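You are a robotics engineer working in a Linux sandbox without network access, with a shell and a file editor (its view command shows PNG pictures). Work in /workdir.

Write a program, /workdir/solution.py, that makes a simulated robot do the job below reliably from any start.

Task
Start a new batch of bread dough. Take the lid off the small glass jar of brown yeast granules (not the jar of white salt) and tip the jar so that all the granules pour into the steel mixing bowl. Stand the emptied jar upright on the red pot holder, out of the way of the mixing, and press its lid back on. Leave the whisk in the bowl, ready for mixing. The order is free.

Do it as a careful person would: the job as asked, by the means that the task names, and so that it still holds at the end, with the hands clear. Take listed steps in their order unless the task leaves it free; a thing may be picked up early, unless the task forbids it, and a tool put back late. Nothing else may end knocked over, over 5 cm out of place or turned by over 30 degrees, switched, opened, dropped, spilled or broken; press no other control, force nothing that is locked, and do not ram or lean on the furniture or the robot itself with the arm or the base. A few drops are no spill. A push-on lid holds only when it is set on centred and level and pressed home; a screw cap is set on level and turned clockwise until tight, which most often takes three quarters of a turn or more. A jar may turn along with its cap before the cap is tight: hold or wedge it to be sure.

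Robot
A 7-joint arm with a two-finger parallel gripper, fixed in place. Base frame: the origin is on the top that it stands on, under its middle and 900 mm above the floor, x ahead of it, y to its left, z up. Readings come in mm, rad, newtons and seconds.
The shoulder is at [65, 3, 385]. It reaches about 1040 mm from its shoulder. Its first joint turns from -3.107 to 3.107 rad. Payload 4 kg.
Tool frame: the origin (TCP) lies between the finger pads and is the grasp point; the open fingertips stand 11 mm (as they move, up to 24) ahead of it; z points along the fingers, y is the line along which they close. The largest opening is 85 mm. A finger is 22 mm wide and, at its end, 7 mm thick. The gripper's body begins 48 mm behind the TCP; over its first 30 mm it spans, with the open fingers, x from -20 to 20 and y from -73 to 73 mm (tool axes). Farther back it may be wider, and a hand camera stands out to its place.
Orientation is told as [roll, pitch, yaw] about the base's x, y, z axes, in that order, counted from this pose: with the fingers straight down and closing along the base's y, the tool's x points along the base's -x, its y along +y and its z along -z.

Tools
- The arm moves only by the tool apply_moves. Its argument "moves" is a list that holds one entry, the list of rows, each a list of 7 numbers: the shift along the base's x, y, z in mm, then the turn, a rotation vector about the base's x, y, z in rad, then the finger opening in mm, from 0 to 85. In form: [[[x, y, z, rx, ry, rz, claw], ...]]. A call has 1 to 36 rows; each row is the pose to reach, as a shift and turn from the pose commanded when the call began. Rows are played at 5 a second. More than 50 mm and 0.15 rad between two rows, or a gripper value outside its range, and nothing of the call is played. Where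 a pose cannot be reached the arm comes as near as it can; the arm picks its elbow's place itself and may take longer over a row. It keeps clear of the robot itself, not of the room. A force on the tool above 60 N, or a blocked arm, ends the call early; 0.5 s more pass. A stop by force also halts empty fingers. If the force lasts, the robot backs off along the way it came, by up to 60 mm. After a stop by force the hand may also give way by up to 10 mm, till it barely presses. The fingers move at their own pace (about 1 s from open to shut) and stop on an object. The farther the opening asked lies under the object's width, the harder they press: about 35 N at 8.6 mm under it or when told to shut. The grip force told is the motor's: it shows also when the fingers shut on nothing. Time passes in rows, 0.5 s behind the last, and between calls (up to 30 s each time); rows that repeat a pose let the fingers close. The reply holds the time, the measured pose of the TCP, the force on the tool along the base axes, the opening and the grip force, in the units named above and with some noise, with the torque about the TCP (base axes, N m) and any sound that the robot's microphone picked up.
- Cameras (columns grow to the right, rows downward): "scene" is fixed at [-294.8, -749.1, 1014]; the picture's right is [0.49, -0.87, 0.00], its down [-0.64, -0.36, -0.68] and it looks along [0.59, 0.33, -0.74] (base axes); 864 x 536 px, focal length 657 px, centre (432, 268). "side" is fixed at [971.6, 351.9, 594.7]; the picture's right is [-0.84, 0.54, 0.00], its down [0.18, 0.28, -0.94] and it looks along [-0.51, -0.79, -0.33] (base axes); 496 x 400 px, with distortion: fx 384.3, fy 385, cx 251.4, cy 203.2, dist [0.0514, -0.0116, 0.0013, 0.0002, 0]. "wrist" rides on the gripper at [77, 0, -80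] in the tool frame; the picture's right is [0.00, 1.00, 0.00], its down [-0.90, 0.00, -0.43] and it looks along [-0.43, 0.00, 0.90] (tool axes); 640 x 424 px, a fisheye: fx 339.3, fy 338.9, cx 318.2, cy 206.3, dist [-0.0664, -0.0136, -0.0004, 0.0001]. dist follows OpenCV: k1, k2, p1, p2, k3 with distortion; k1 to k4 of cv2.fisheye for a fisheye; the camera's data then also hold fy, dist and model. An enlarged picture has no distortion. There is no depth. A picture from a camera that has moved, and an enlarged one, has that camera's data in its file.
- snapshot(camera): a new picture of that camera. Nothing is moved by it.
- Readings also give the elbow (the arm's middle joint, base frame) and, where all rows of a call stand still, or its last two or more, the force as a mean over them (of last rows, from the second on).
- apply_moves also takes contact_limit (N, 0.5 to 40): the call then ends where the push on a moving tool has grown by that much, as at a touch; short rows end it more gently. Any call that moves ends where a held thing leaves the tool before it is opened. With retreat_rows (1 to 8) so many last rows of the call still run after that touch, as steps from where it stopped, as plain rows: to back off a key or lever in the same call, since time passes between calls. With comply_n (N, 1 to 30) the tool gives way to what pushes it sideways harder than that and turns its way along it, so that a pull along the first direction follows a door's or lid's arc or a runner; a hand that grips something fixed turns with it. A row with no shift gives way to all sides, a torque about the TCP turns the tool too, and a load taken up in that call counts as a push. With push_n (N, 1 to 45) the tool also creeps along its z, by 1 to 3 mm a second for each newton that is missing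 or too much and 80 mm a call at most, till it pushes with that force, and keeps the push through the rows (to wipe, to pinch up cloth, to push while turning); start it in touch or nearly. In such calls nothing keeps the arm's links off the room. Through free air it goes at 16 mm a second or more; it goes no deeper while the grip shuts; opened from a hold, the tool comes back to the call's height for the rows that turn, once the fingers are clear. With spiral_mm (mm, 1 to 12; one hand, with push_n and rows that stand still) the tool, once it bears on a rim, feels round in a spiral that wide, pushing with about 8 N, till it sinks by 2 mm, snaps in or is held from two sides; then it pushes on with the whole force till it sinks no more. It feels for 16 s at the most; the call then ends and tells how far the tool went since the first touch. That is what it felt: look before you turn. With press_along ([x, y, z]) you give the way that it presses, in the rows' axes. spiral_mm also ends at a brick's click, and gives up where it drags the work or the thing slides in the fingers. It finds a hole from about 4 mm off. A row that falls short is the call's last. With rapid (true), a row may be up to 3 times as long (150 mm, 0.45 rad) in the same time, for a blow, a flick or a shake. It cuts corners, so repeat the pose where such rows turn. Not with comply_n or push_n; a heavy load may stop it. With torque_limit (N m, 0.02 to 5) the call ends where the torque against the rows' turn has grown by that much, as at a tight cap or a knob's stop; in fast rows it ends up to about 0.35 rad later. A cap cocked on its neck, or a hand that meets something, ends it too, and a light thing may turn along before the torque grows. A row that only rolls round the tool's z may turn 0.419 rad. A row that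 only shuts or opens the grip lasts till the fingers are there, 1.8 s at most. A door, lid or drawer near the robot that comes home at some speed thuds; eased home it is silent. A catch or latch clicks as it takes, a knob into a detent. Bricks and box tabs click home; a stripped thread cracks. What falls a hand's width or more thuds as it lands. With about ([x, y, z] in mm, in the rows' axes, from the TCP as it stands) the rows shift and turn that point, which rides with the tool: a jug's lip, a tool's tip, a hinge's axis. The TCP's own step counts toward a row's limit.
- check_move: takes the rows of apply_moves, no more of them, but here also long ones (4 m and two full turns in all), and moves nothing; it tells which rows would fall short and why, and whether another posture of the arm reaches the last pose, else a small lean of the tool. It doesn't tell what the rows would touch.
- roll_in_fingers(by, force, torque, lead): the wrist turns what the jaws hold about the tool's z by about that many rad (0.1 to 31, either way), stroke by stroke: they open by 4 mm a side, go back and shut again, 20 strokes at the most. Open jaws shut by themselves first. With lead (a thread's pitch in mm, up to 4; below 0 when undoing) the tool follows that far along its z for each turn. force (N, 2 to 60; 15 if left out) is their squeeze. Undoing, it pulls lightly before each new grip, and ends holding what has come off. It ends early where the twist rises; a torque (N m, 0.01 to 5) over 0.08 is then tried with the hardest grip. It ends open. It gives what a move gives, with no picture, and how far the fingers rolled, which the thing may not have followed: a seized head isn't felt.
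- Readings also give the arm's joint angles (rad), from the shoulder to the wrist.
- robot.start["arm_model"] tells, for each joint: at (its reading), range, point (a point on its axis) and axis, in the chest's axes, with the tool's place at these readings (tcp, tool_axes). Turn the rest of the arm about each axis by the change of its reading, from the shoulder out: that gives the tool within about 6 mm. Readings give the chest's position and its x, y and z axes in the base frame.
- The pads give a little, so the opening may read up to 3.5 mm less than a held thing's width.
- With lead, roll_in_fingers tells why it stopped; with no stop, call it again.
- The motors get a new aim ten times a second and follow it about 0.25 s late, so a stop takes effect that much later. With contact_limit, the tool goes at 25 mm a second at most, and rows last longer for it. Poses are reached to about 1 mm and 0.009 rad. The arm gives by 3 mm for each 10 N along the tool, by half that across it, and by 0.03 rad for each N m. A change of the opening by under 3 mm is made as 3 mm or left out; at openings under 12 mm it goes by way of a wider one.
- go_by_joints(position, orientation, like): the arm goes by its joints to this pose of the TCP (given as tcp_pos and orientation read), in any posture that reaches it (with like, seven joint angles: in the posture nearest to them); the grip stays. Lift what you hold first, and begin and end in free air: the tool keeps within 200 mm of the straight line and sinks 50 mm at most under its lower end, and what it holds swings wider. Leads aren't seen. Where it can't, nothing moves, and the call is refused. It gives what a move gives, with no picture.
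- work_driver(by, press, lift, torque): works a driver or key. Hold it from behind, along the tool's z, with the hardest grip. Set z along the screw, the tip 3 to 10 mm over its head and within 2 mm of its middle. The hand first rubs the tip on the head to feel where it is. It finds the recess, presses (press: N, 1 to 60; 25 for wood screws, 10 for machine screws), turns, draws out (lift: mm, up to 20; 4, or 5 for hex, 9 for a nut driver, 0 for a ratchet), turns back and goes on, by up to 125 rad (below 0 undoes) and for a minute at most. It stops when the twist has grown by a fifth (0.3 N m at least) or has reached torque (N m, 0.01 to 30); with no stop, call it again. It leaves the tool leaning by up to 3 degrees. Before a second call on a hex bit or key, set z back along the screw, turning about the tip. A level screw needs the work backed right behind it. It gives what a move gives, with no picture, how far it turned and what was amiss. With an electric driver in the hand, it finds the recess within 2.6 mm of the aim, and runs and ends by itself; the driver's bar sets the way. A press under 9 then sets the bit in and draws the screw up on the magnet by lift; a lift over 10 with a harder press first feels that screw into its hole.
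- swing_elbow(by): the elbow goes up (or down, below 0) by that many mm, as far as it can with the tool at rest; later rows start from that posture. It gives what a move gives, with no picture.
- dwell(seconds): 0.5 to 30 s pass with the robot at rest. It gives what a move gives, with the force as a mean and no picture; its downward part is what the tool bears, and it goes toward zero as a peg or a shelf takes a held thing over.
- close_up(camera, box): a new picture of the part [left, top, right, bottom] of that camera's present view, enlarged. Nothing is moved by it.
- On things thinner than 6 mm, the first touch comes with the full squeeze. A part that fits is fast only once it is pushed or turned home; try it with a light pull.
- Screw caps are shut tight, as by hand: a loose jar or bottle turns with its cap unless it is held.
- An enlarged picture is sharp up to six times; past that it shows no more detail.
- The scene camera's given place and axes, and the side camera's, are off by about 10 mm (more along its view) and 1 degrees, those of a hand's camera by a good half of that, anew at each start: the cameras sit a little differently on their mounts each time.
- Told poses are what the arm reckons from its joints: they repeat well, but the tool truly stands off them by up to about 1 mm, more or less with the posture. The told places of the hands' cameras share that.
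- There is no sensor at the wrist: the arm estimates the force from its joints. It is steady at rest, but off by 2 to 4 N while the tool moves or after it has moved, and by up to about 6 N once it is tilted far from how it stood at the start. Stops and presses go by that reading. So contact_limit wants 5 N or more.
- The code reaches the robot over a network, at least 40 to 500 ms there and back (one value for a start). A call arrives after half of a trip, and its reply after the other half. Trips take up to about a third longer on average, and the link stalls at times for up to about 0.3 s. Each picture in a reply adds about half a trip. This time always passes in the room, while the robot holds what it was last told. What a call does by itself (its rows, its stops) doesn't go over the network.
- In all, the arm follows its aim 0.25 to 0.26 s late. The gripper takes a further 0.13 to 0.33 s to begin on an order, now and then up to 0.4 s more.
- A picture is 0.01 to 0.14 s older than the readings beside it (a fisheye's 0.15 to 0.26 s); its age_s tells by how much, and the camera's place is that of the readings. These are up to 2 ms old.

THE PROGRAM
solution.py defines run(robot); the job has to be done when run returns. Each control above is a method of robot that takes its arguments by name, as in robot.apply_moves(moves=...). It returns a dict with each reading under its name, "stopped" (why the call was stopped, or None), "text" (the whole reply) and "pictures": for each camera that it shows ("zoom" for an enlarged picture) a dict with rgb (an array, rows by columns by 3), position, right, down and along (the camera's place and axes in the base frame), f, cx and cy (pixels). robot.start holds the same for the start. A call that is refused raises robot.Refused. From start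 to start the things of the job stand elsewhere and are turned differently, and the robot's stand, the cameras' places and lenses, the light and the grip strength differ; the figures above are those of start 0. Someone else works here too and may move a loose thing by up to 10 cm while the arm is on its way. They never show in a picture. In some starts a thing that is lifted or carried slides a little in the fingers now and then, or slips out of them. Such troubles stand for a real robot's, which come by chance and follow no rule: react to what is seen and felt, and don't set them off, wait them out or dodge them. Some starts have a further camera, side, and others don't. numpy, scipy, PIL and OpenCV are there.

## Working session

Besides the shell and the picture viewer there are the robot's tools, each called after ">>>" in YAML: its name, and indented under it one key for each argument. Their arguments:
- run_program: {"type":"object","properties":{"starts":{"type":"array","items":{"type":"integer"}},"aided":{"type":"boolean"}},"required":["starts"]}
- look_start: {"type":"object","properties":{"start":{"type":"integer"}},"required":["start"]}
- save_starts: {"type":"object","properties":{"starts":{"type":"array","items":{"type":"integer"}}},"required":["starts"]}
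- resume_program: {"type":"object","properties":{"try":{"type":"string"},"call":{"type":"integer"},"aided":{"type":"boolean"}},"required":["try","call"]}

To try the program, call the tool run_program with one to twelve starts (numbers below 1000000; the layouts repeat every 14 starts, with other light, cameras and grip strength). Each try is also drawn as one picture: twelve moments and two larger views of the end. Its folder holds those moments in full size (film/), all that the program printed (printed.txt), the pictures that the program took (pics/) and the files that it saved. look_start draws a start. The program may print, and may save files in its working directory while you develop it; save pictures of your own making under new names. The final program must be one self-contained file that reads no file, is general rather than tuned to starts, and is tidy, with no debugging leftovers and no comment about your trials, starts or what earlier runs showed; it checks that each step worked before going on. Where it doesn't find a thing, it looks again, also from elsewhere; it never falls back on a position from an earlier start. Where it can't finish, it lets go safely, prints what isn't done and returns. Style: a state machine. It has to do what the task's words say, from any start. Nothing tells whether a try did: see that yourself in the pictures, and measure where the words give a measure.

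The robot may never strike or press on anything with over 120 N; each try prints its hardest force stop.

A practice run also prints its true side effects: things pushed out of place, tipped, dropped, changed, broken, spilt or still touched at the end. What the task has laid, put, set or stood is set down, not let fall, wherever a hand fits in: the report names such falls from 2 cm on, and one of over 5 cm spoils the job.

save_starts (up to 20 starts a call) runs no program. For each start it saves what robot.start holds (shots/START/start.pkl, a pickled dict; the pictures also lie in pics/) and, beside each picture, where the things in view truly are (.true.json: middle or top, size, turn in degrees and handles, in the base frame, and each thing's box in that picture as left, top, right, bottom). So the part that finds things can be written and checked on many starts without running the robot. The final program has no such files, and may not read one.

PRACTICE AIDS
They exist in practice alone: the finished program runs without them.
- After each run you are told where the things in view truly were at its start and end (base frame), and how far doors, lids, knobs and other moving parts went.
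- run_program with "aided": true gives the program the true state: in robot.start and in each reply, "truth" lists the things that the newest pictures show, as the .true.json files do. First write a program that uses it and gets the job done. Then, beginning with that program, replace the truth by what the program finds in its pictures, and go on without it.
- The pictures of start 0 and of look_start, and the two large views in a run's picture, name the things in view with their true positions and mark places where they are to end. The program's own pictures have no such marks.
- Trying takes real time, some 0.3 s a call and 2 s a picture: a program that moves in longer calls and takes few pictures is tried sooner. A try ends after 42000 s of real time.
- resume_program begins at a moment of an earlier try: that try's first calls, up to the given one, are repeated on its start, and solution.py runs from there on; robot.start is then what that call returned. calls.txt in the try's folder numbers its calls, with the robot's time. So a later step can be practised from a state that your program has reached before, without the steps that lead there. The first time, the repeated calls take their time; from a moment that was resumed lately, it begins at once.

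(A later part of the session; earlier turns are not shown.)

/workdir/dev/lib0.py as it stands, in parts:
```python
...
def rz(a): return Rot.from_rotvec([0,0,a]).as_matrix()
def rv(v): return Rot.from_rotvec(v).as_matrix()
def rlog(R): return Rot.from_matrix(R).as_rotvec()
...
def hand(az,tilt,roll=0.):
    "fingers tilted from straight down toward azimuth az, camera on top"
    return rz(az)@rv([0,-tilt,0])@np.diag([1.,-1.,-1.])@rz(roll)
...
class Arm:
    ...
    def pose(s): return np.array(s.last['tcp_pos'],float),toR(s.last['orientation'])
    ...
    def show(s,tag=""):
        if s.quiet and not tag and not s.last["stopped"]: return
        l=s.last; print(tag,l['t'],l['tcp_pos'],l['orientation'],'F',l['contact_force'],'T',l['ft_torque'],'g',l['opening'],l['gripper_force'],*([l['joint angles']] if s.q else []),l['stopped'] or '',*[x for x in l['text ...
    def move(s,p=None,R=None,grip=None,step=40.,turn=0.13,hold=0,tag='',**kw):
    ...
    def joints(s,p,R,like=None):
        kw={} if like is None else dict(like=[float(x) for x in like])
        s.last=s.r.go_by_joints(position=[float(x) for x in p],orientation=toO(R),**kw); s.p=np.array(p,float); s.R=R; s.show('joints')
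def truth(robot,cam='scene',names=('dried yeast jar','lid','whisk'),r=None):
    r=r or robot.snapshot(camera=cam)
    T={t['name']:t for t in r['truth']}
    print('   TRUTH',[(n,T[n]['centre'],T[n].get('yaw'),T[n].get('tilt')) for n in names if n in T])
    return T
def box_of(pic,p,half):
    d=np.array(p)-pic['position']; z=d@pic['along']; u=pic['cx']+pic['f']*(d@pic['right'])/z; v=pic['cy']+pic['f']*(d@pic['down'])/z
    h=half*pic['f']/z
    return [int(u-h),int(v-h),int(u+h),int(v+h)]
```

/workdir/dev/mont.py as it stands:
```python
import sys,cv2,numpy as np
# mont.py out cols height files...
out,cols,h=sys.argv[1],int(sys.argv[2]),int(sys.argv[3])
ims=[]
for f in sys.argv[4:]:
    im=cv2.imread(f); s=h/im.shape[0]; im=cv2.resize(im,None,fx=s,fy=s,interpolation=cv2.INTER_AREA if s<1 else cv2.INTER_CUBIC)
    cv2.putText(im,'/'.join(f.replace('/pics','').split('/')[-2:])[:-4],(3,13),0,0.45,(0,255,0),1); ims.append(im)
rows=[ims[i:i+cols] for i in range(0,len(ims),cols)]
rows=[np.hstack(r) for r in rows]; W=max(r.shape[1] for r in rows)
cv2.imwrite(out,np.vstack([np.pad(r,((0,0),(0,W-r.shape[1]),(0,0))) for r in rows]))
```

```bash
cd /workdir; cat > solution.py <<'E'
import sys,os,time
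sys.path.insert(0,'/workdir/dev')
from lib0 import *
def run(robot):
    a=Arm(robot); a.quiet=True; a.grip=0; a.q=True
    p,R=a.pose(); j=p*[1,1,0]
    a.move(j+[0,0,110],step=5); j[0]=600
    a.move(j+[0,0,110],step=30); a.move(j+[0,0,95],step=3,tag='down')
    for h in (70,76,80,85,90,100,110,130,149):
        a.move(j+[0,0,95+h],step=150,hold=2,rapid=True)
        if 'pop' in a.last['text']: break
        a.move(j+[0,0,100],step=30); a.move(j+[0,0,95],step=3)
    a.show(f'RESULT {h}')
E
```

```text
(no output)
```

>>> resume_program:
  try: "runs/007_start5"
  call: 5

```text
start 5: the program ran to its end; ended at 22 s after 4 calls; force stops 0; side effects: yeast jar/cap is still touched; picture: runs/009_start5/film.png
truly, at the start (base frame, mm): dried yeast jar middle [750.0, 0.0, 37.0], turned 180.0 degrees; steel mixing bowl middle [952.0, 34.0, 63.0], turned 171.0 degrees; pot holder middle [325.0, 9.0, 6.0], turned -132.0 degrees; whisk middle [795.0, -229.0, 27.0], turned 180.0 degrees
truly, at the end (base frame, mm): dried yeast jar middle [591.0, 0.0, 37.0], turned 180.0 degrees; steel mixing bowl middle [952.0, 34.0, 63.0], turned 171.0 degrees; pot holder middle [325.0, 9.0, 6.0], turned -132.0 degrees; whisk middle [795.0, -229.0, 27.0], turned 180.0 degrees; lid middle [600.0, -1.0, 148.0], turned 180.0 degrees; middle bench cupboard drawer middle [500.0, -100.0, -121.0], slid to 0.0 (shut 0.0, open 475.0); dough ball middle [489.0, -351.0, 25.0]; dough ball middle [431.0, -347.0, 28.0]; plastic dough tub middle [633.0, -418.0, 63.0], turned 73.0 degrees; terry towel middle [462.0, -381.0, 3.0], its own corners [[788.0, -271.0, 7.0], [190.0, -235.0, 5.0], [147.0, -504.0, 6.0], [744.0, -541.0, 3.0]], 100% lying open; glass baking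 dish middle [425.0, -381.0, 32.0], turned 83.0 degrees; bread dough middle [620.0, -421.0, 21.0]
truly, parts that move: middle bench cupboard drawer slides from 0 (shut) to 475 (open) mm: 0 at the start, 0 to 0 on the way, 0 at the end; top left bench unit drawer slides from 0 (shut) to 475 (open) mm: 0 at the start, 0 to 0 on the way, 0 at the end
down 19.9 [600.1, 0.0, 95.2] [0.002, 0.0, -3.14] F [0.6, 0.1, -1.9] T [0.0, 0.04, -0.12] g 70.0 23.6 [0.007, 0.915, 0.016, 1.51, -0.017, 0.717, 0.017] 
RESULT 70 21.4 [600.3, -0.5, 165.8] [0.002, 0.0, -3.14] F [0.6, 0.2, -1.7] T [0.13, -0.03, -0.11] g 70.0 23.3 [0.007, 0.796, 0.016, 1.482, -0.014, 0.866, 0.016]  heard: pop
```

>>> resume_program:
  try: "runs/007_start4"
  call: 5

```text
start 4: the program ran to its end; ended at 28 s after 10 calls; force stops 0; side effects: yeast jar/cap is still touched; picture: runs/010_start4/film.png
truly, at the start (base frame, mm): dried yeast jar middle [700.0, 0.0, 37.0], turned 180.0 degrees; steel mixing bowl middle [950.0, -10.0, 63.0], turned 180.0 degrees; pot holder middle [423.0, 21.0, 6.0], turned -147.0 degrees; whisk middle [745.0, -230.0, 27.0], turned 180.0 degrees
truly, at the end (base frame, mm): dried yeast jar middle [588.0, 0.0, 37.0], turned 180.0 degrees; steel mixing bowl middle [950.0, -10.0, 63.0], turned 180.0 degrees; pot holder middle [423.0, 21.0, 6.0], turned -147.0 degrees; whisk middle [745.0, -230.0, 27.0], turned 180.0 degrees; lid middle [601.0, 0.0, 155.0], turned 180.0 degrees; middle bench cupboard drawer middle [450.0, -100.0, -121.0], slid to 0.0 (shut 0.0, open 475.0); dough ball middle [439.0, -351.0, 25.0]; plastic dough tub middle [583.0, -418.0, 63.0], turned 72.0 degrees; dough ball middle [381.0, -347.0, 28.0]
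truly, parts that move: middle bench cupboard drawer slides from 0 (shut) to 475 (open) mm: 0 at the start, 0 to 0 on the way, 0 at the end; top left bench unit drawer slides from 0 (shut) to 475 (open) mm: 0 at the start, 0 to 0 on the way, 0 at the end
down 19.8 [600.4, 0.1, 96.1] [0.001, 0.002, -3.138] F [0.0, -0.9, 4.3] T [0.01, 0.15, 0.02] g 69.9 35.8 [-0.026, 0.915, -0.044, 1.508, 0.056, 0.719, -0.038] 
RESULT 80 27.8 [600.5, -0.5, 174.2] [0.001, 0.002, -3.138] F [1.3, 0.3, -0.3] T [-0.05, 0.27, -0.03] g 69.9 35.9 [-0.042, 0.785, -0.068, 1.473, 0.065, 0.883, -0.045]  heard: pop
```

```bash
cd /workdir; cat > solution.py <<'E'
import sys,os,time
sys.path.insert(0,'/workdir/dev')
from lib0 import *
def run(robot):
    a=Arm(robot); a.quiet=True; a.grip=0
    p,R=a.pose(); j=p*[1,1,0]
    for x,h,pre,dx in [(600,149,0,0),(600,120,0,0),(600,100,0,0),(600,140,5,0),(500,149,0,0),(500,110,0,0),(500,140,5,0),(420,149,0,0)]:
        a.move(j+[0,0,115],step=5); j=np.array([x,0,0.]); 
        if x<480: j[2]=12
        a.move(j+[0,0,115],step=30); a.move(j+[0,0,95-pre],step=3,hold=1)
        a.move(j+[dx,0,95+h-pre],step=150,hold=2,rapid=True,tag=f'POP {x} {h} {pre}')
        T=truth(robot,'wrist',('dried yeast jar','lid'))
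        c=np.array(T['dried yeast jar']['centre']); l=np.array(T['lid']['centre'])
        j[:2]=(c-(l-a.p))[:2]
        a.move(j+[0,0,112],step=30); a.move(j+[0,0,97],step=2,hold=1)
        for z in (95,93,91,89):
            a.move(j+[0,0,z],step=1,hold=2)
            if 'heard' in a.last['text']: break
        a.show(f'   press {z}')
        a.move(j+[0,0,95],grip=0); a.move(grip=85,hold=2); a.move(j+[0,0,95]); a.move(grip=0,hold=2)
E
```

```text
(no output)
```

>>> resume_program:
  try: "runs/007_start4"
  call: 5
  aided: true

```text
start 4: the program ran to its end; ended at 182 s after 117 calls; force stops 0; side effects: yeast jar/cap is still touched; picture: runs/011_start4/film.png
truly, at the start (base frame, mm): dried yeast jar middle [700.0, 0.0, 37.0], turned 180.0 degrees; steel mixing bowl middle [950.0, -10.0, 63.0], turned 180.0 degrees; pot holder middle [423.0, 21.0, 6.0], turned -147.0 degrees; whisk middle [745.0, -230.0, 27.0], turned 180.0 degrees
truly, at the end (base frame, mm): dried yeast jar middle [493.0, 0.0, 47.0], turned -180.0 degrees; steel mixing bowl middle [950.0, -10.0, 63.0], turned 180.0 degrees; pot holder middle [424.0, 17.0, 6.0], turned -144.0 degrees; whisk middle [745.0, -230.0, 27.0], turned 180.0 degrees; lid middle [494.0, 0.0, 88.0], turned 180.0 degrees; middle bench cupboard drawer middle [450.0, -100.0, -121.0], slid to 0.0 (shut 0.0, open 475.0); dough ball middle [439.0, -351.0, 25.0]; dough ball middle [381.0, -347.0, 28.0]; terry towel middle [412.0, -382.0, 3.0], its own corners [[738.0, -271.0, 7.0], [140.0, -235.0, 5.0], [97.0, -504.0, 6.0], [694.0, -541.0, 3.0]], 100% lying open; glass baking dish middle [375.0, -381.0, 32.0], turned 83.0 degrees; plastic dough tub middle [583.0, -418.0, 63.0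], turned 72.0 degrees; dough ball middle [388.0, -416.0, 27.0]; bread dough middle [569.0, -421.0, 21.0]; dough ball middle [321.0, -402.0, 28.0]
truly, parts that move: middle bench cupboard drawer slides from 0 (shut) to 475 (open) mm: 0 at the start, 0 to 0 on the way, 0 at the end; top left bench unit drawer slides from 0 (shut) to 475 (open) mm: 0 at the start, 0 to 0 on the way, 0 at the end
001, 0.004, -3.138] F [-1.7, -1.2, 14.4] T [-0.11, 0.36, 0.19] g 69.9 36.3  heard: snap
POP 600 120 0 41.6 [600.1, -0.8, 213.8] [0.001, 0.002, -3.138] F [0.1, 0.2, -3.0] T [-0.12, 0.08, 0.06] g 69.9 36.3 
   TRUTH [('dried yeast jar', [601.0, -1.0, 155.0], -180.0, 0), ('lid', [601.0, -1.0, 195.0], 180.0, 0)]
   press 89 51.2 [600.4, 0.1, 96.3] [0.001, 0.004, -3.138] F [-4.9, -0.4, 16.8] T [-0.07, 0.32, 0.09] g 69.9 36.4 
POP 600 100 0 62.7 [599.7, -0.1, 194.3] [0.001, 0.004, -3.138] F [0.6, -0.1, -0.5] T [0.01, 0.12, 0.03] g 69.9 36.2  heard: pop
   TRUTH [('dried yeast jar', [589.0, 0.0, 37.0], -180.0, 0), ('lid', [600.0, 0.0, 175.0], 180.0, 0)]
   press 91 70.7 [589.6, 0.1, 96.7] [0.002, 0.005, -3.138] F [-3.6, 0.0, 12.9] T [-0.15, 0.21, 0.05] g 69.9 36.3  heard: snap
POP 600 140 5 82.5 [600.2, -0.8, 228.6] [-0.002, -0.002, -3.138] F [0.6, 0.6, -1.2] T [-0.03, 0.22, 0.06] g 69.9 35.6  heard: pop
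   TRUTH [('dried yeast jar', [590.0, 1.0, 37.0], -180.0, 0), ('lid', [600.0, -1.0, 209.0], 180.0, 0)]
   press 91 90.7 [590.4, 1.7, 96.8] [0.0, 0.0, -3.138] F [-4.9, -0.6, 15.3] T [0.03, 0.19, 0.01] g 69.9 36.0  heard: snap
POP 500 149 0 102.5 [500.1, -0.2, 243.1] [-0.001, 0.0, -3.138] F [1.2, -1.1, -1.9] T [0.31, 0.18, 0.02] g 69.9 36.4  heard: pop
   TRUTH [('dried yeast jar', [493.0, -1.0, 47.0], 180.0, 2), ('lid', [500.0, 0.0, 223.0], 180.0, 2)]
   press 89 112.2 [496.6, -1.0, 101.2] [0.0, 0.012, -3.138] F [-2.1, -0.3, 28.6] T [-0.07, 0.17, 0.0] g 69.9 36.5 
POP 500 110 0 123.4 [499.8, -0.1, 204.1] [0.003, 0.0, -3.138] F [0.5, 0.7, -0.5] T [-0.13, 0.0, 0.05] g 69.9 35.1  heard: pop
   TRUTH [('dried yeast jar', [488.0, -2.0, 47.0], -180.0, 1), ('lid', [499.0, 0.0, 189.0], 180.0, 2)]
   press 89 132.9 [492.1, -1.8, 100.9] [0.003, 0.009, -3.138] F [-4.0, 0.2, 27.3] T [-0.11, -0.09, 0.09] g 69.9 35.9 
POP 500 140 5 144.7 [500.3, -0.8, 229.1] [-0.002, 0.002, -3.138] F [0.3, 0.6, -3.4] T [-0.32, 0.03, 0.16] g 69.9 36.1 
   TRUTH [('dried yeast jar', [497.0, -1.0, 175.0], -180.0, 3), ('lid', [499.0, -1.0, 215.0], 180.0, 3)]
   press 89 154.4 [500.8, -0.2, 100.2] [0.0, 0.013, -3.138] F [-2.9, 0.0, 24.5] T [-0.17, 0.15, 0.14] g 69.9 36.7 
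POP 420 149 0 166.4 [420.6, -0.0, 255.4] [0.0, 0.0, -3.138] F [-0.1, 0.8, -2.7] T [-0.12, 0.12, 0.06] g 69.9 36.3 
   TRUTH [('dried yeast jar', [494.0, 0.0, 46.0], -180.0, 1), ('lid', [418.0, 0.0, 241.0], -180.0, 2)]
   press 89 176.6 [496.8, -0.3, 102.2] [0.002, 0.003, -3.138] F [0.2, 0.2, 4.9] T [0.04, -0.06, 0.11] g 69.9 36.8
```

```bash
cd /workdir; cat >> dev/lib0.py <<'E'
L1,L2,L3=420.8,314.3,309.5
SH=np.array([60.,0,385.])
def ik(p,R,flip=None):
    w=p-L3*R[:,2]-SH; r=np.hypot(*w[:2]); d=np.hypot(r,w[2])
    if not 245<d<733: return None
    q1=np.arctan2(w[1],w[0]); q4=np.pi-np.arccos((L1*L1+L2*L2-d*d)/(2*L1*L2))
    q2=np.arctan2(r,w[2])-np.arccos((L1*L1+d*d-L2*L2)/(2*L1*d))
    M=(rz(q1)@rv([0,q2+q4,0])).T@R@np.diag([-1.,-1,1])
    a,b,c=Rot.from_matrix(M).as_euler('ZYZ')
    wr=lambda x:(x+np.pi)%(2*np.pi)-np.pi
    s=[np.array([q1,q2,0,q4,-a,b,-c]),np.array([q1,q2,0,q4,wr(np.pi-a),-b,wr(np.pi-c)])]
    return s[flip] if flip is not None else min(s,key=lambda q:abs(q[4])+.3*abs(q[6]))
def path(s,poses,tag='',hold=0,**kw):
    while poses:
        part,poses=poses[:36-hold],poses[36-hold:]
        rows=[[float(x) for x in list(p-s.p)+list(rlog(R@s.R.T))+[s.grip]] for p,R in part]
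        s.last=s.r.apply_moves(moves=[rows+[rows[-1]]*hold],**kw); s.show(tag)
        if s.last['stopped']: s.p,s.R=s.pose(); return False
        s.p,s.R=part[-1]
    return True
Arm.path=path
E
cat > solution.py <<'E'
import sys,os,time
sys.path.insert(0,'/workdir/dev')
from lib0 import *
def run(robot):
    a=Arm(robot); a.quiet=True; a.grip=0; a.q=True
    p,R=a.pose(); j=p*[1,1,0]; R=hand(0,0)
    a.move(j+[0,0,105],step=5); j[0]=640
    a.move(j+[0,0,105],step=30); a.move(j+[0,0,95],step=3)
    a.move(j+[0,0,195],step=150,hold=2,rapid=True,tag='pop')
    T=truth(robot,'wrist'); j=np.array(T['dried yeast jar']['centre'])*[1,1,0]
    L=np.array([700,-95,0.])
    a.move(L+[0,0,150]); a.move(L+[0,0,45]); a.move(L+[0,0,25],step=4,contact_limit=6,tag='lid down')
    a.move(grip=85,hold=1); a.move(L+[0,0,170])
    a.move(j+[0,0,170]); T=truth(robot,'wrist'); robot.close_up(camera='wrist',box=[220,100,420,300])
    a.move(j+[-70,0,200],hand(0,0.3)); robot.snapshot(camera='wrist'); robot.close_up(camera='wrist',box=[220,100,420,300])
    Rg=hand(0,np.radians(62)); g=j+[0,0,46]-3*Rg[:,2]
    pre=g-80*Rg[:,2]+[0,0,20]
    a.joints(pre+[0,0,60],Rg,ik(pre+[0,0,60],Rg))
    a.move(pre,tag='pre'); robot.snapshot(camera='wrist')
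    a.move(g-60*Rg[:,2]); a.move(g,step=12); a.move(grip=0,hold=1,tag='grip'); robot.snapshot(camera='wrist')
    robot.close_up(camera='side',box=box_of(robot.snapshot(camera='side')['pictures']['side'],j+[-70,0,90],170))
    a.move(g+[0,0,150],tag='lift'); truth(robot,'side')
E
```

```text
(no output)
```

>>> resume_program:
  try: "runs/007_start4"
  call: 5
  aided: true

```text
start 4: the program ran to its end; ended at 46 s after 27 calls; force stops 0; side effects: yeast jar is still touched; picture: runs/012_start4/film.png
truly, at the start (base frame, mm): dried yeast jar middle [700.0, 0.0, 37.0], turned 180.0 degrees; steel mixing bowl middle [950.0, -10.0, 63.0], turned 180.0 degrees; pot holder middle [423.0, 21.0, 6.0], turned -147.0 degrees; whisk middle [745.0, -230.0, 27.0], turned 180.0 degrees
truly, at the end (base frame, mm): dried yeast jar middle [628.0, 0.0, 187.0], turned -180.0 degrees; steel mixing bowl middle [950.0, -10.0, 63.0], turned 180.0 degrees; pot holder middle [423.0, 21.0, 6.0], turned -147.0 degrees; whisk middle [745.0, -230.0, 27.0], turned 180.0 degrees; lid middle [701.0, -95.0, 13.0], turned 180.0 degrees; middle bench cupboard drawer middle [450.0, -100.0, -121.0], slid to 0.0 (shut 0.0, open 475.0); kitchen scale tare button middle [936.0, -167.0, 19.0], slid to -0.0 (shut 0.0, open 2.0); dough ball middle [439.0, -351.0, 25.0]; plastic dough tub middle [583.0, -418.0, 63.0], turned 72.0 degrees
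truly, parts that move: middle bench cupboard drawer slides from 0 (shut) to 475 (open) mm: 0 at the start, 0 to 0 on the way, 0 at the end; top left bench unit drawer slides from 0 (shut) to 475 (open) mm: 0 at the start, 0 to 0 on the way, 0 at the end; dial turns from 0 (shut) to 355 (open) degrees: 0 at the start, 0 to 0 on the way, 0 at the end; kitchen scale tare button slides from 0 (shut) to 2 (open) mm: -0 at the start, -0 to -0 on the way, -0 at the end
pop 20.4 [640.4, 0.4, 194.4] [0.001, 0.002, -3.138] F [1.5, 0.4, -0.6] T [-0.07, 0.2, 0.02] g 69.9 36.3 [-0.026, 0.836, -0.049, 1.285, 0.045, 1.021, -0.026]  heard: pop
   TRUTH [('dried yeast jar', [628.0, 0.0, 37.0], -180.0, 0), ('lid', [641.0, 0.0, 175.0], 180.0, 0), ('whisk', [745.0, -230.0, 27.0], 180.0, 0)]
lid down 24.9 [700.6, -95.1, 31.5] [0.001, 0.002, -3.138] F [-0.2, 1.5, 2.0] T [-0.23, 0.04, 0.07] g 69.9 36.2 [-0.164, 1.222, -0.038, 0.991, 0.047, 0.929, 0.127] stopped in row 5: the force on the tool changed by as much as was asked; the commanded pose now lies on the row's line, as far along as the tool got stopped in row 5: the force on the tool changed by as much as was asked; the commanded pose now lies on the row's line, as far along as the tool got
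   TRUTH [('dried yeast jar', [628.0, 0.0, 37.0], -180.0, 0), ('lid', [701.0, -95.0, 13.0], 180.0, 0), ('whisk', [745.0, -230.0, 27.0], 180.0, 0)]
joints 38.2 [556.3, -0.4, 164.4] [-0.002, 1.082, 3.142] F [1.7, 1.6, 0.3] T [-0.03, 0.1, -0.13] g 85.3 0.0 [-0.864, 2.053, -1.503, 2.531, -0.108, -1.775, 1.862] 
pre 39.2 [556.2, 0.5, 104.6] [-0.002, 1.084, 3.142] F [1.7, -0.1, 0.1] T [-0.02, 0.1, 0.02] g 85.3 0.1 [-0.929, 2.014, -1.176, 2.449, 0.091, -1.627, 1.663] 
grip 43.9 [627.2, -0.2, 47.1] [-0.002, 1.082, -3.142] F [0.5, 0.1, 0.2] T [-0.1, -0.01, -0.09] g 68.0 36.0 [-0.862, 1.916, -1.061, 2.161, 0.113, -1.372, 1.454] 
lift 46.0 [626.8, 0.2, 197.3] [-0.002, 1.082, -3.142] F [-1.1, 0.2, -4.1] T [-0.07, -0.32, -0.16] g 68.0 36.8 [-0.813, 1.616, -1.368, 2.335, -0.309, -1.485, 1.487] 
   TRUTH [('dried yeast jar', [628.0, 0.0, 187.0], -180.0, 0), ('lid', [701.0, -95.0, 13.0], 180.0, 0), ('whisk', [745.0, -230.0, 27.0], 180.0, 0)]
```

```bash
cd /workdir; ls runs/012_start4/pics/*.png | xargs -n1 basename | tr '\n' ' '; f=($(ls runs/012_start4/pics/*zoom.png)); w=($(ls runs/012_start4/pics/*wrist.png)); python3 dev/mont.py /tmp/m.png 3 480 ${f[@]} ${w[-2]} ${w[-1]}
```

```text
012_wrist.png 021_wrist.png 022_zoom.png 024_wrist.png 025_zoom.png 029_wrist.png 034_wrist.png 035_side.png 036_zoom.png 038_side.png 
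```

View /tmp/m.png

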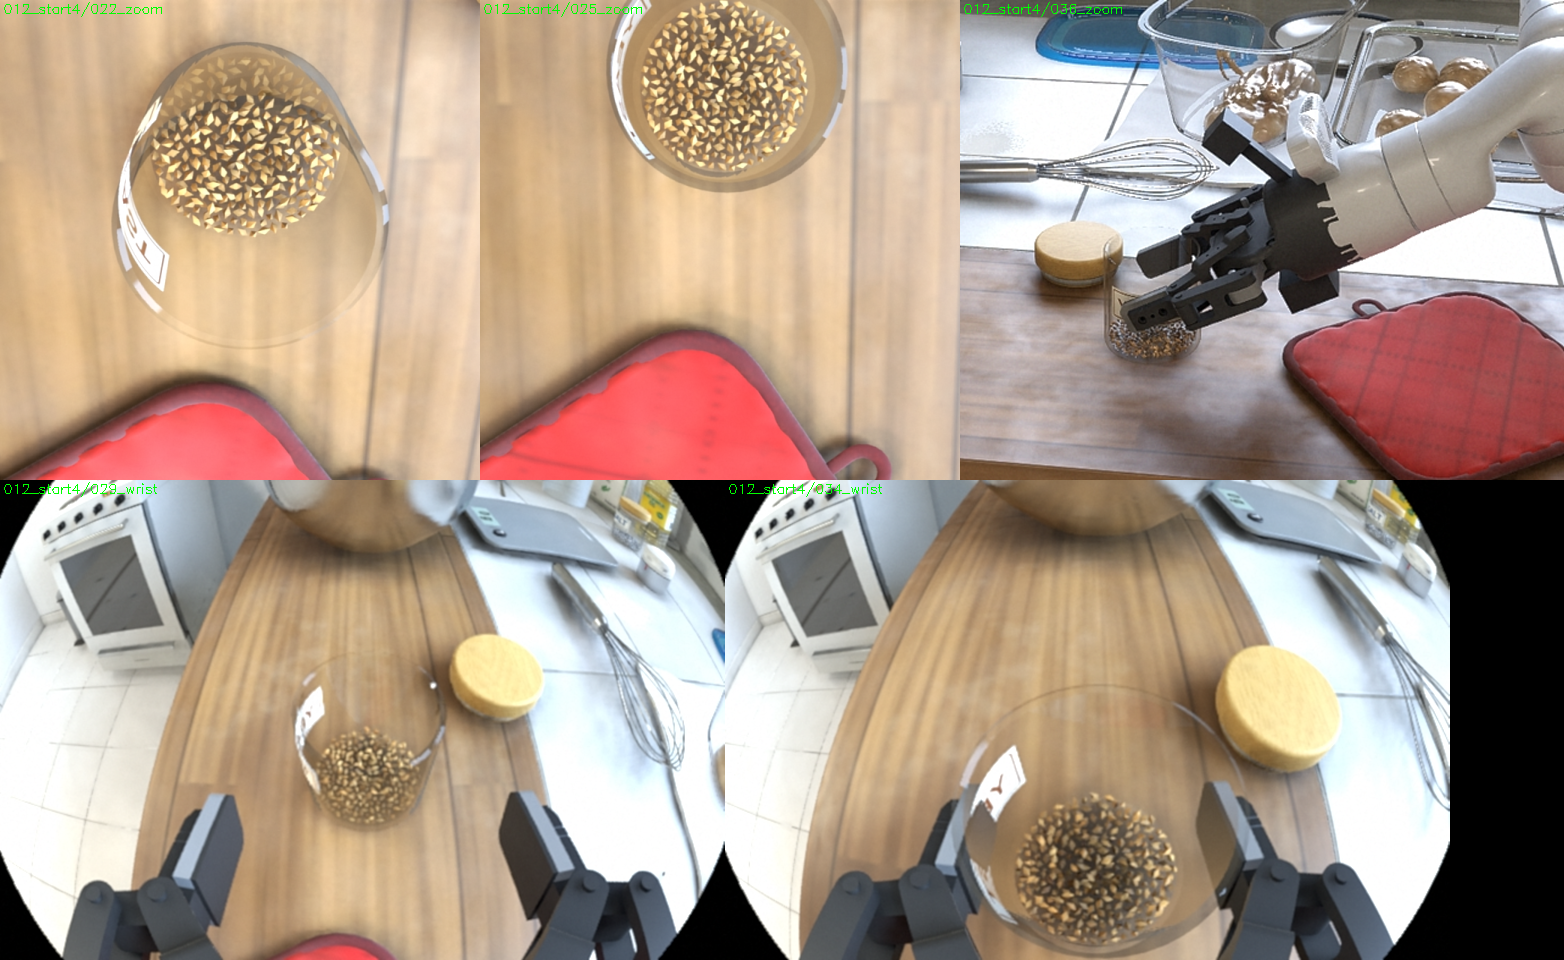

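```bash
cd /workdir; cat > solution.py <<'E'
import sys,os,time
sys.path.insert(0,'/workdir/dev')
from lib0 import *
def run(robot):
    a=Arm(robot); a.quiet=True; a.q=True
    T={t['name']:t for t in robot.start['truth']}
    w=np.array(T['whisk']['centre']); b=np.array(T['steel mixing bowl']['centre'])
    def campose(c,az,tilt):
        R=hand(az,tilt); return np.array(c)-R@[77,0,-80],R
    p,R=campose([w[0],w[1],330],0,0.445)
    a.joints(p,R,ik(p,R)); a.show('w'); robot.snapshot(camera='wrist'); robot.close_up(camera='wrist',box=[150,36,490,376])
    p,R=campose([b[0]-30,b[1],450],0,0.55)
    a.move(p,R,tag='b'); robot.snapshot(camera='wrist'); robot.close_up(camera='wrist',box=[150,36,490,376])
    s=robot.snapshot(camera='side')['pictures']['side']
    robot.close_up(camera='side',box=box_of(s,b,160))
    robot.close_up(camera='side',box=box_of(s,w,160))
E
```

```text
(no output)
```

>>> run_program:
  starts: [8]
  aided: true

```text
start 8: the program ran to its end; ended at 17 s after 9 calls; force stops 0; side effects: none; picture: runs/013_start8/film.png
truly, at the start (base frame, mm): dried yeast jar middle [600.0, 0.0, 37.0], turned 180.0 degrees; steel mixing bowl middle [850.0, -10.0, 63.0], turned 180.0 degrees; pot holder middle [436.0, 54.0, 6.0], turned -175.0 degrees; whisk middle [645.0, -230.0, 27.0], turned 180.0 degrees
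truly, at the end (base frame, mm): dried yeast jar middle [600.0, 0.0, 37.0], turned 180.0 degrees; steel mixing bowl middle [850.0, -10.0, 63.0], turned 180.0 degrees; pot holder middle [436.0, 54.0, 6.0], turned -175.0 degrees; whisk middle [645.0, -230.0, 27.0], turned 180.0 degrees; lid middle [600.0, 0.0, 77.0], turned 180.0 degrees; kitchen scale middle [895.0, -250.0, 9.0], turned -177.0 degrees
truly, parts that move: dial turns from 0 (shut) to 355 (open) degrees: 0 at the start, 0 to 0 on the way, 0 at the end; kitchen scale tare button slides from 0 (shut) to 2 (open) mm: -0 at the start, -0 to -0 on the way, -0 at the end
joints 10.6 [609.8, -230.3, 224.2] [-0.005, 0.443, 3.138] F [1.6, 2.3, 0.1] T [-0.17, 0.12, -0.24] g 85.2 0.0 [-0.508, 0.639, 0.002, 1.702, -0.501, 0.457, 0.92] 
w 10.6 [609.8, -230.3, 224.2] [-0.005, 0.443, 3.138] F [1.6, 2.3, 0.1] T [-0.17, 0.12, -0.24] g 85.2 0.0 [-0.508, 0.639, 0.002, 1.702, -0.501, 0.457, 0.92] 
b 14.8 [796.6, -10.9, 342.0] [-0.002, 0.552, 3.138] F [0.3, 1.2, -1.4] T [-0.01, -0.18, 0.01] g 85.2 0.1 [0.127, 0.719, 0.297, 1.18, -0.33, 0.73, 0.229]
```

```bash
cd /workdir; python3 dev/mont.py /tmp/m.png 2 640 runs/013_start8/pics/*zoom.png; for f in runs/013_start8/pics/*zoom.json; do cat $f; echo; done
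```

```text
{"position": [645.4, -230.9, 329.7], "right": [-0.0011, -1.0, -0.0034], "down": [-1.0, 0.0011, 0.0015], "along": [-0.0015, 0.0034, -1.0], "f": 494.8, "cx": 315.3, "cy": 320.6, "age_s": 0.205}
{"position": [820.6, -11.5, 450.7], "right": [-0.0007, -1.0, -0.0012], "down": [-0.9944, 0.0008, -0.1059], "along": [0.1059, 0.0011, -0.9944], "f": 494.8, "cx": 315.3, "cy": 320.6, "age_s": 0.222}
{"position": [253.7, 763.8, 394.7], "right": [-0.9319, -0.3628, 0.0], "down": [-0.071, 0.1824, -0.9807], "along": [0.3557, -0.9139, -0.1958], "f": 1216.2, "cx": 586.5, "cy": 24.6, "age_s": 0.041}
{"position": [253.7, 763.8, 394.7], "right": [-0.9319, -0.3628, 0.0], "down": [-0.071, 0.1824, -0.9807], "along": [0.3557, -0.9139, -0.1958], "f": 1394.4, "cx": 254.5, "cy": 10.9, "age_s": 0.025}
```

View /tmp/m.png

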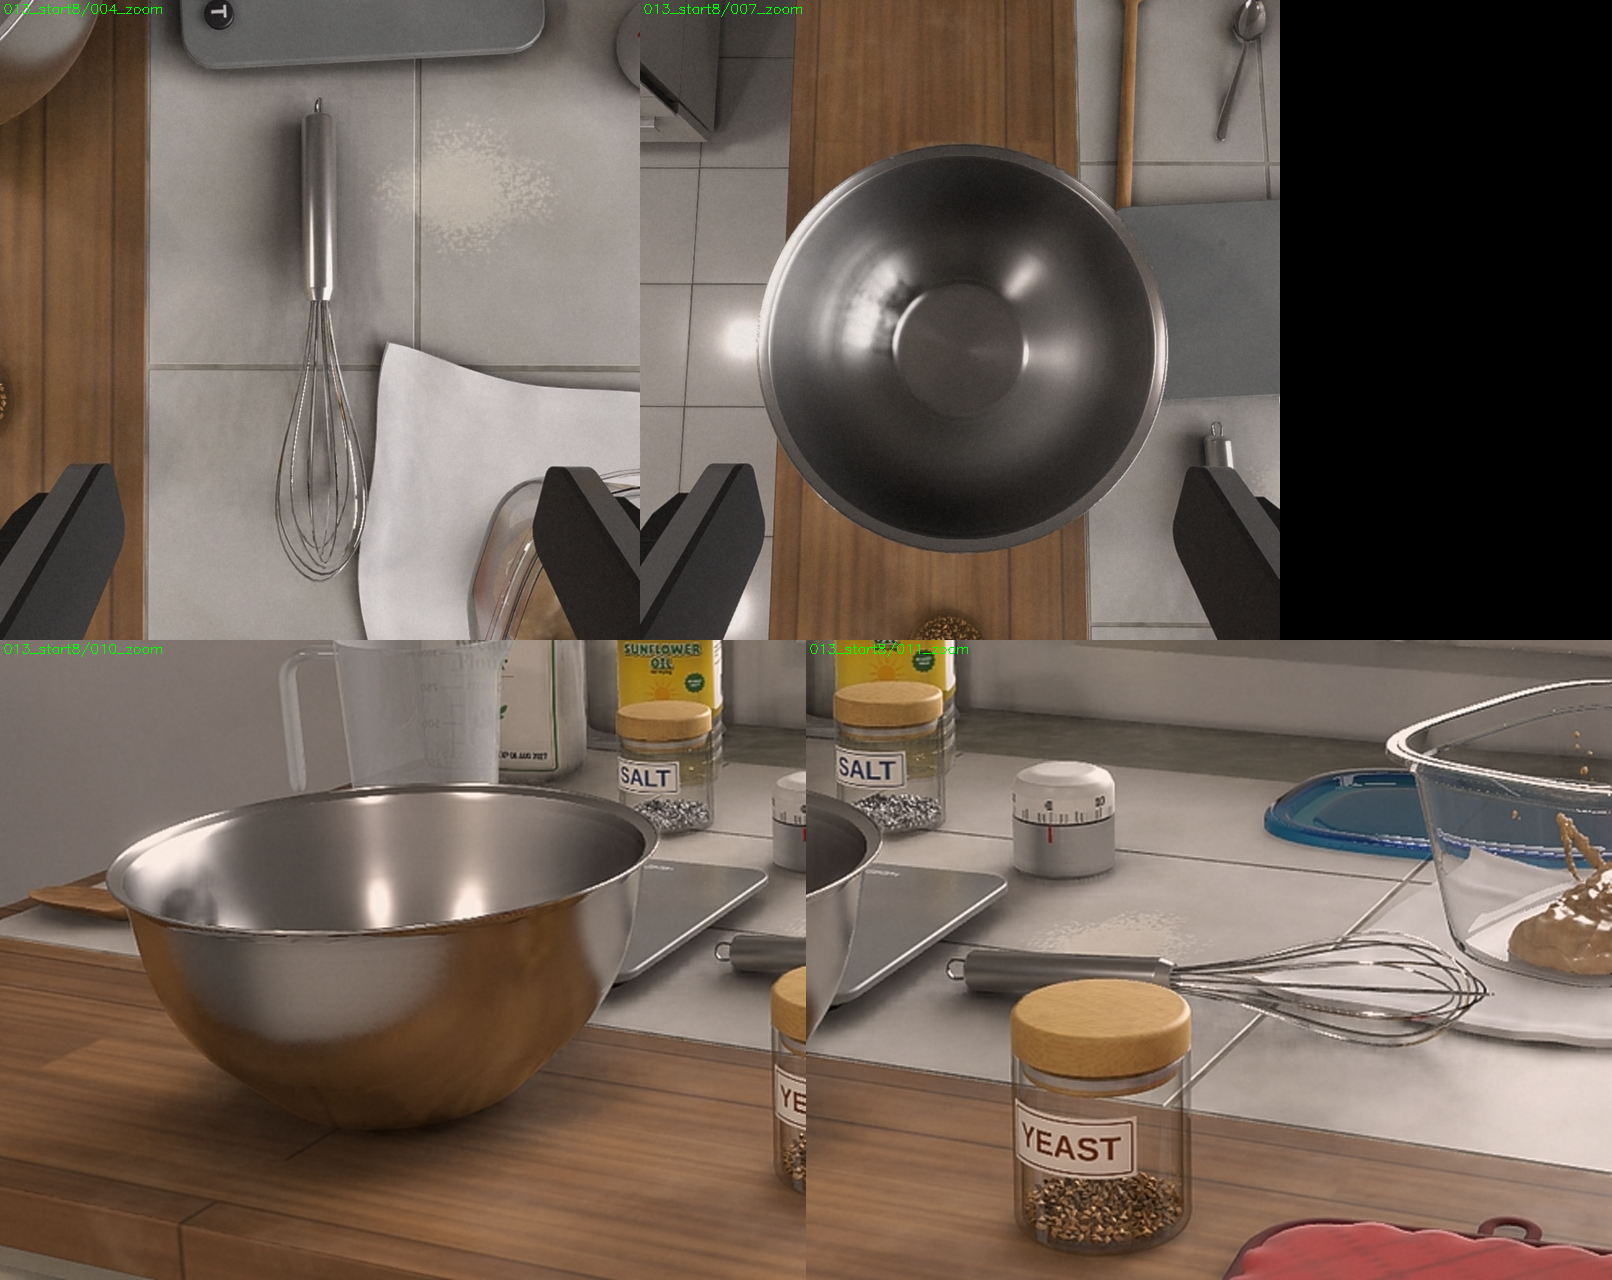

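```bash
cd /workdir; cat > dev/plan0.py <<'E'
import sys; sys.path.insert(0,'/workdir/dev')
from lib0 import *
import json,glob
def spheres(op):
    h=op/2
    S=[(0,s*(h+4),10,12) for s in (1,-1)]+[(0,s*(h+7),-12,14) for s in (1,-1)]+[(0,s*(h*.55+29),-42,20) for s in (1,-1)]+[(0,s*(h*.3+35),-66,21) for s in (1,-1)]
    S+=[(0,0,-85,42),(0,0,-120,42)]+[(0,0,-z,48) for z in (160,200,240,280,310)]
    S+=[(82,0,-90,24),(55,0,-110,15),(58,25,-167,28),(58,-25,-167,28),(-45,0,-98,22),(-45,0,-125,22)]
    return np.array(S,float)
def bowl_gap(P,r,b):
    rho=np.hypot(P[...,0]-b[0],P[...,1]-b[1]); z=P[...,2]
    rim=np.hypot(rho-125,z-121)-5
    wall=np.where(z<121,np.abs(np.hypot(rho,z-110)-121),1e3)
    return np.minimum(np.minimum(rim,wall),z-4)-r
def reach(p,R):
    w=p-L3*R[...,2]-SH; r=np.hypot(w[...,0],w[...,1]); d=np.hypot(r,w[...,2])
    dd=np.clip(d,110,734.9)
    q4=np.pi-np.arccos((L1*L1+L2*L2-dd*dd)/(2*L1*L2)); q2=np.arctan2(r,w[...,2])-np.arccos((L1*L1+dd*dd-L2*L2)/(2*L1*dd))
    f=np.stack([np.sin(q2+q4)*w[...,0]/r,np.sin(q2+q4)*w[...,1]/r,np.cos(q2+q4)],-1)
    q6=np.arccos(np.clip((f*R[...,2]).sum(-1),-1,1))
    return np.minimum(np.minimum(735-d,d-245),(2.04-q6)*200)
def layout(s):
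    T={}
    for f in glob.glob(f'/workdir/shots/{s}/pics/*.true.json'):
        for t in json.load(open(f))['things']: T[t['name']]=t
    return T
def wframe(az,e):  # columns: head direction, left, up
    return Rot.from_euler('ZY',np.stack(np.broadcast_arrays(az,e),-1).reshape(-1,2)).as_matrix()
def search(H,yaw,b,ts):
    out=[]
    W0=wframe(yaw,-0.06)[0]
    az,rho=[x.ravel() for x in np.meshgrid(np.radians(np.arange(0,360,10)),np.radians(np.arange(-70,71,10)))]
    for psi in np.radians([40,55,70]):
      hc=np.array([93*np.sin(psi),110-93*np.cos(psi)]); rim=np.array([-122,137.]); e=np.arctan2(rim[1]-hc[1],hc[0]-rim[0])
      W=wframe(az,e)@Rot.from_rotvec(np.outer(rho,[1,0,0])).as_matrix()
      C=np.stack([b[0]+hc[0]*np.cos(az),b[1]+hc[0]*np.sin(az),hc[1]+0*az],-1)
      for t in ts:
        for cam in (0,np.pi):
          for s in (-40,-20,0,20,30):
            R=hand(yaw,np.radians(t),cam); g=H+s*W0[:,0]; p=g-(10-6*abs(np.sin(np.radians(t))))*R[:,2]
            S=spheres(50); zc=((p+S[8:,:3]@R.T)[:,2]-S[8:,3]).min()
            m0=min(reach(p,R),reach(p+[0,0,80],R))
            if m0<8 or zc<20: continue
            Rr=W0.T@R; pr=W0.T@(p-H)-[200,0,0]
            R1=W@Rr; p1=C+W@pr
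            m1=np.minimum(reach(p1,R1),reach(p1+[0,0,70],R1))
            gap=bowl_gap(p1[:,None]+np.einsum('nij,kj->nki',R1,S[:,:3]),S[:,3],b).min(1)
            sc=np.minimum(m1-8,25)*.5+np.minimum(gap,15)+min(m0-8,25)*.5-abs(np.degrees(rho))*.1-abs(t)*.1-np.degrees(psi)*.1
            sc[(m1<8)|(gap<5)]-=1000
            i=sc.argmax()
            out.append((round(sc[i],1),dict(t=t,cam=round(cam),s=s,psi=round(np.degrees(psi)),az=round(np.degrees(az[i])),rho=round(np.degrees(rho[i])),m0=round(m0),m1=round(m1[i]),gap=round(gap[i]),tilt=round(np.degrees(np.arccos(-R1[i,2,2]))))))
    return max(out,key=lambda o:o[0])
if __name__=='__main__':
  for s in range(14):
    T=layout(s); w=T['whisk']; b=np.array(T['steel mixing bowl']['centre']); H=np.array(w['handles'][0])
    print(s,round(np.hypot(b[0]-60,b[1])),*search(H,np.radians(w['yaw']),b,range(-50,51,10)))
    baz=np.arctan2(b[1],b[0]-60)
    print('    regrasp',*search(SH*[1,1,0]+[500*np.cos(baz),500*np.sin(baz),14],baz,b,range(-50,51,10)))
E
python3 dev/plan0.py
```

```text
0 1010 -1023.3 {'t': -40, 'cam': 3, 's': 30, 'psi': 70, 'az': 170, 'rho': 40, 'm0': 27, 'm1': -56, 'gap': 14, 'tilt': 70}
    regrasp 28.0 {'t': 10, 'cam': 3, 's': -40, 'psi': 40, 'az': 10, 'rho': -70, 'm0': 160, 'm1': 37, 'gap': 23, 'tilt': 69}
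1 913 27.5 {'t': -30, 'cam': 3, 's': 30, 'psi': 55, 'az': 130, 'rho': -40, 'm0': 108, 'm1': 36, 'gap': 16, 'tilt': 67}
    regrasp 31.0 {'t': 0, 'cam': 0, 's': -40, 'psi': 40, 'az': 60, 'rho': -50, 'm0': 216, 'm1': 36, 'gap': 22, 'tilt': 58}
2 933 21.9 {'t': -30, 'cam': 3, 's': 30, 'psi': 70, 'az': 240, 'rho': 50, 'm0': 108, 'm1': 32, 'gap': 13, 'tilt': 68}
    regrasp 31.0 {'t': 0, 'cam': 0, 's': -40, 'psi': 40, 'az': 70, 'rho': -50, 'm0': 216, 'm1': 37, 'gap': 22, 'tilt': 58}
3 840 32.5 {'t': -20, 'cam': 0, 's': 30, 'psi': 55, 'az': 170, 'rho': 0, 'm0': 111, 'm1': 36, 'gap': 20, 'tilt': 46}
    regrasp 33.0 {'t': 0, 'cam': 0, 's': -40, 'psi': 40, 'az': 70, 'rho': -30, 'm0': 216, 'm1': 41, 'gap': 23, 'tilt': 43}
4 890 30.5 {'t': -40, 'cam': 3, 's': 30, 'psi': 55, 'az': 170, 'rho': 0, 'm0': 142, 'm1': 34, 'gap': 18, 'tilt': 66}
    regrasp 32.0 {'t': 0, 'cam': 0, 's': -40, 'psi': 40, 'az': 70, 'rho': -40, 'm0': 216, 'm1': 41, 'gap': 23, 'tilt': 50}
5 893 30.5 {'t': -40, 'cam': 3, 's': 30, 'psi': 55, 'az': 180, 'rho': 0, 'm0': 97, 'm1': 35, 'gap': 18, 'tilt': 66}
    regrasp 32.0 {'t': 0, 'cam': 0, 's': -40, 'psi': 40, 'az': 70, 'rho': -40, 'm0': 216, 'm1': 35, 'gap': 23, 'tilt': 50}
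6 983 -1002.9 {'t': -30, 'cam': 3, 's': 30, 'psi': 70, 'az': 240, 'rho': 50, 'm0': 61, 'm1': -18, 'gap': 13, 'tilt': 68}
    regrasp 29.0 {'t': 10, 'cam': 0, 's': -40, 'psi': 40, 'az': 60, 'rho': -60, 'm0': 160, 'm1': 36, 'gap': 18, 'tilt': 61}
7 993 -1007.8 {'t': -30, 'cam': 3, 's': 30, 'psi': 70, 'az': 240, 'rho': 50, 'm0': 62, 'm1': -28, 'gap': 13, 'tilt': 68}
    regrasp 28.5 {'t': 10, 'cam': 0, 's': -40, 'psi': 40, 'az': 70, 'rho': -60, 'm0': 160, 'm1': 32, 'gap': 18, 'tilt': 61}
8 790 34.0 {'t': -20, 'cam': 0, 's': -40, 'psi': 40, 'az': 160, 'rho': 0, 'm0': 92, 'm1': 36, 'gap': 26, 'tilt': 52}
    regrasp 34.0 {'t': -20, 'cam': 0, 's': -40, 'psi': 40, 'az': 160, 'rho': 0, 'm0': 161, 'm1': 36, 'gap': 26, 'tilt': 52}
9 910 29.9 {'t': -10, 'cam': 0, 's': -40, 'psi': 40, 'az': 140, 'rho': -50, 'm0': 40, 'm1': 56, 'gap': 15, 'tilt': 64}
    regrasp 31.0 {'t': 0, 'cam': 0, 's': -40, 'psi': 40, 'az': 110, 'rho': -50, 'm0': 216, 'm1': 46, 'gap': 22, 'tilt': 58}
10 941 17.7 {'t': -30, 'cam': 3, 's': 30, 'psi': 70, 'az': 120, 'rho': -50, 'm0': 88, 'm1': 23, 'gap': 13, 'tilt': 68}
    regrasp 31.0 {'t': 0, 'cam': 0, 's': -40, 'psi': 40, 'az': 70, 'rho': -50, 'm0': 216, 'm1': 33, 'gap': 22, 'tilt': 58}
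11 840 32.5 {'t': -20, 'cam': 0, 's': 30, 'psi': 55, 'az': 170, 'rho': 0, 'm0': 111, 'm1': 36, 'gap': 20, 'tilt': 46}
    regrasp 33.0 {'t': 0, 'cam': 0, 's': -40, 'psi': 40, 'az': 70, 'rho': -30, 'm0': 216, 'm1': 41, 'gap': 23, 'tilt': 43}Traceback (most recent call last):
  File "/workdir/dev/plan0.py", line 56, in <module>
    print(s,round(np.hypot(b[0]-60,b[1])),*search(H,np.radians(w['yaw']),b,range(-50,51,10)))
                                           ~~~~~~^^^^^^^^^^^^^^^^^^^^^^^^^^^^^^^^^^^^^^^^^^^
  File "/workdir/dev/plan0.py", line 52, in search
    return max(out,key=lambda o:o[0])
ValueError: max() iterable argument is empty
```

```bash
cd /workdir; cat > solution.py <<'E'
import sys,os,time
sys.path.insert(0,'/workdir/dev')
from lib0 import *
def run(robot):
    a=Arm(robot); a.quiet=True
    a.R=hand(0,0)
    j=np.array([750,0,0.])
    for tilt,dx in [(20,0),(30,0),(40,0),(30,.15)]:
        R=hand(0,np.radians(tilt)); g=j+[0,0,83]-12*R[:,2]
        a.move(g+[0,0,60],R,grip=85); a.move(g,step=15); a.move(grip=0,hold=2)
        log=[]
        for h in (50,60,70,80,90,100,110,120):
            t0=a.last['t']
            a.move(g+[dx*h,0,h],step=150,hold=2,rapid=True); log.append((h,round(a.last['t']-t0,1)))
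            if 'pop' in a.last['text']: break
            a.move(g+[0,0,5],step=30); a.move(g,step=3)
        print(tilt,dx,log,'pop' in a.last['text'],a.last['joint angles'])
        T=truth(robot,'wrist',('dried yeast jar','lid'))
        c=np.array(T['dried yeast jar']['centre']); l=np.array(T['lid']['centre'])
        if 'pop' in a.last['text']:
            q=c+[0,0,40]-(l-a.p)
            a.move(q+[0,0,20],step=30); a.move(q+[0,0,2],step=2,hold=1); a.move(q-[0,0,8],step=1,hold=2,tag='press'); a.move(q+[0,0,8],step=2)
            a.move(q+[0,0,8]+(j-c)*[1,1,0],step=5);  a.move(q+(j-c)*[1,1,0],step=2)
        a.move(grip=85,hold=2)
E
```

```text
(no output)
```

>>> resume_program:
  try: "runs/007_start5"
  call: 2
  aided: true

```text
start 5: the program ran to its end; ended at 171 s after 108 calls; force stops 0; side effects: none; picture: runs/014_start5/film.png
truly, at the start (base frame, mm): dried yeast jar middle [750.0, 0.0, 37.0], turned 180.0 degrees; steel mixing bowl middle [952.0, 34.0, 63.0], turned 171.0 degrees; pot holder middle [325.0, 9.0, 6.0], turned -132.0 degrees; whisk middle [795.0, -229.0, 27.0], turned 180.0 degrees
truly, at the end (base frame, mm): dried yeast jar middle [752.0, -1.0, 37.0], turned -180.0 degrees; steel mixing bowl middle [952.0, 34.0, 63.0], turned 171.0 degrees; pot holder middle [325.0, 9.0, 6.0], turned -132.0 degrees; whisk middle [795.0, -229.0, 27.0], turned 180.0 degrees; lid middle [752.0, 0.0, 78.0], turned -180.0 degrees; kitchen scale tare button middle [986.0, -167.0, 19.0], slid to -0.0 (shut 0.0, open 2.0); middle bench cupboard drawer middle [500.0, -100.0, -121.0], slid to 0.0 (shut 0.0, open 475.0); kitchen scale middle [1045.0, -250.0, 9.0], turned -177.0 degrees; top left bench unit drawer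 middle [1100.0, -100.0, -121.0], slid to 0.0 (shut 0.0, open 475.0); plastic dough tub middle [633.0, -418.0, 63.0], turned 73.0 degrees; dough ball middle [489.0, -351.0, 25.0]
truly, parts that move: kitchen scale tare button slides from 0 (shut) to 2 (open) mm: -0 at the start, -0 to -0 on the way, -0 at the end; middle bench cupboard drawer slides from 0 (shut) to 475 (open) mm: 0 at the start, 0 to 0 on the way, 0 at the end; top left bench unit drawer slides from 0 (shut) to 475 (open) mm: 0 at the start, 0 to 0 on the way, 0 at the end
20 0 [(50, 1.6), (60, 1.5), (70, 1.6), (80, 1.4)] True [0.002, 0.887, 0.012, 1.316, -0.021, 0.59, 0.019]
   TRUTH [('dried yeast jar', [740.0, -1.0, 37.0], -180.0, 0), ('lid', [750.0, -1.0, 157.0], 180.0, 0)]
press 36.5 [736.9, -0.8, 95.8] [-0.002, 0.356, -3.142] F [-5.1, -0.4, 13.1] T [-0.06, -0.03, -0.24] g 70.0 23.4 
30 0 [(50, 1.4), (60, 1.5), (70, 1.5), (80, 1.5), (90, 1.5), (100, 1.5), (110, 1.6), (120, 1.5)] False [0.0, 0.979, 0.002, 1.55, -0.017, 0.091, 0.019]
   TRUTH [('dried yeast jar', [751.0, 0.0, 37.0], 180.0, 0), ('lid', [751.0, 0.0, 79.0], -180.0, 0)]
40 0 [(50, 1.5), (60, 1.5), (70, 1.4), (80, 1.5), (90, 1.5), (100, 1.5), (110, 1.7), (120, 1.5)] False [-0.01, 0.991, -0.009, 1.717, -0.005, -0.264, 0.014]
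   TRUTH [('dried yeast jar', [751.0, -1.0, 37.0], 180.0, 0), ('lid', [751.0, -1.0, 78.0], -180.0, 0)]
30 0.15 [(50, 1.4), (60, 1.6), (70, 1.7), (80, 1.5), (90, 1.5), (100, 1.5), (110, 1.6), (120, 1.6)] False [-0.005, 0.979, -0.002, 1.553, -0.01, 0.086, 0.014]
   TRUTH [('dried yeast jar', [752.0, -1.0, 37.0], -180.0, 0), ('lid', [752.0, 0.0, 78.0], -180.0, 0)]
```

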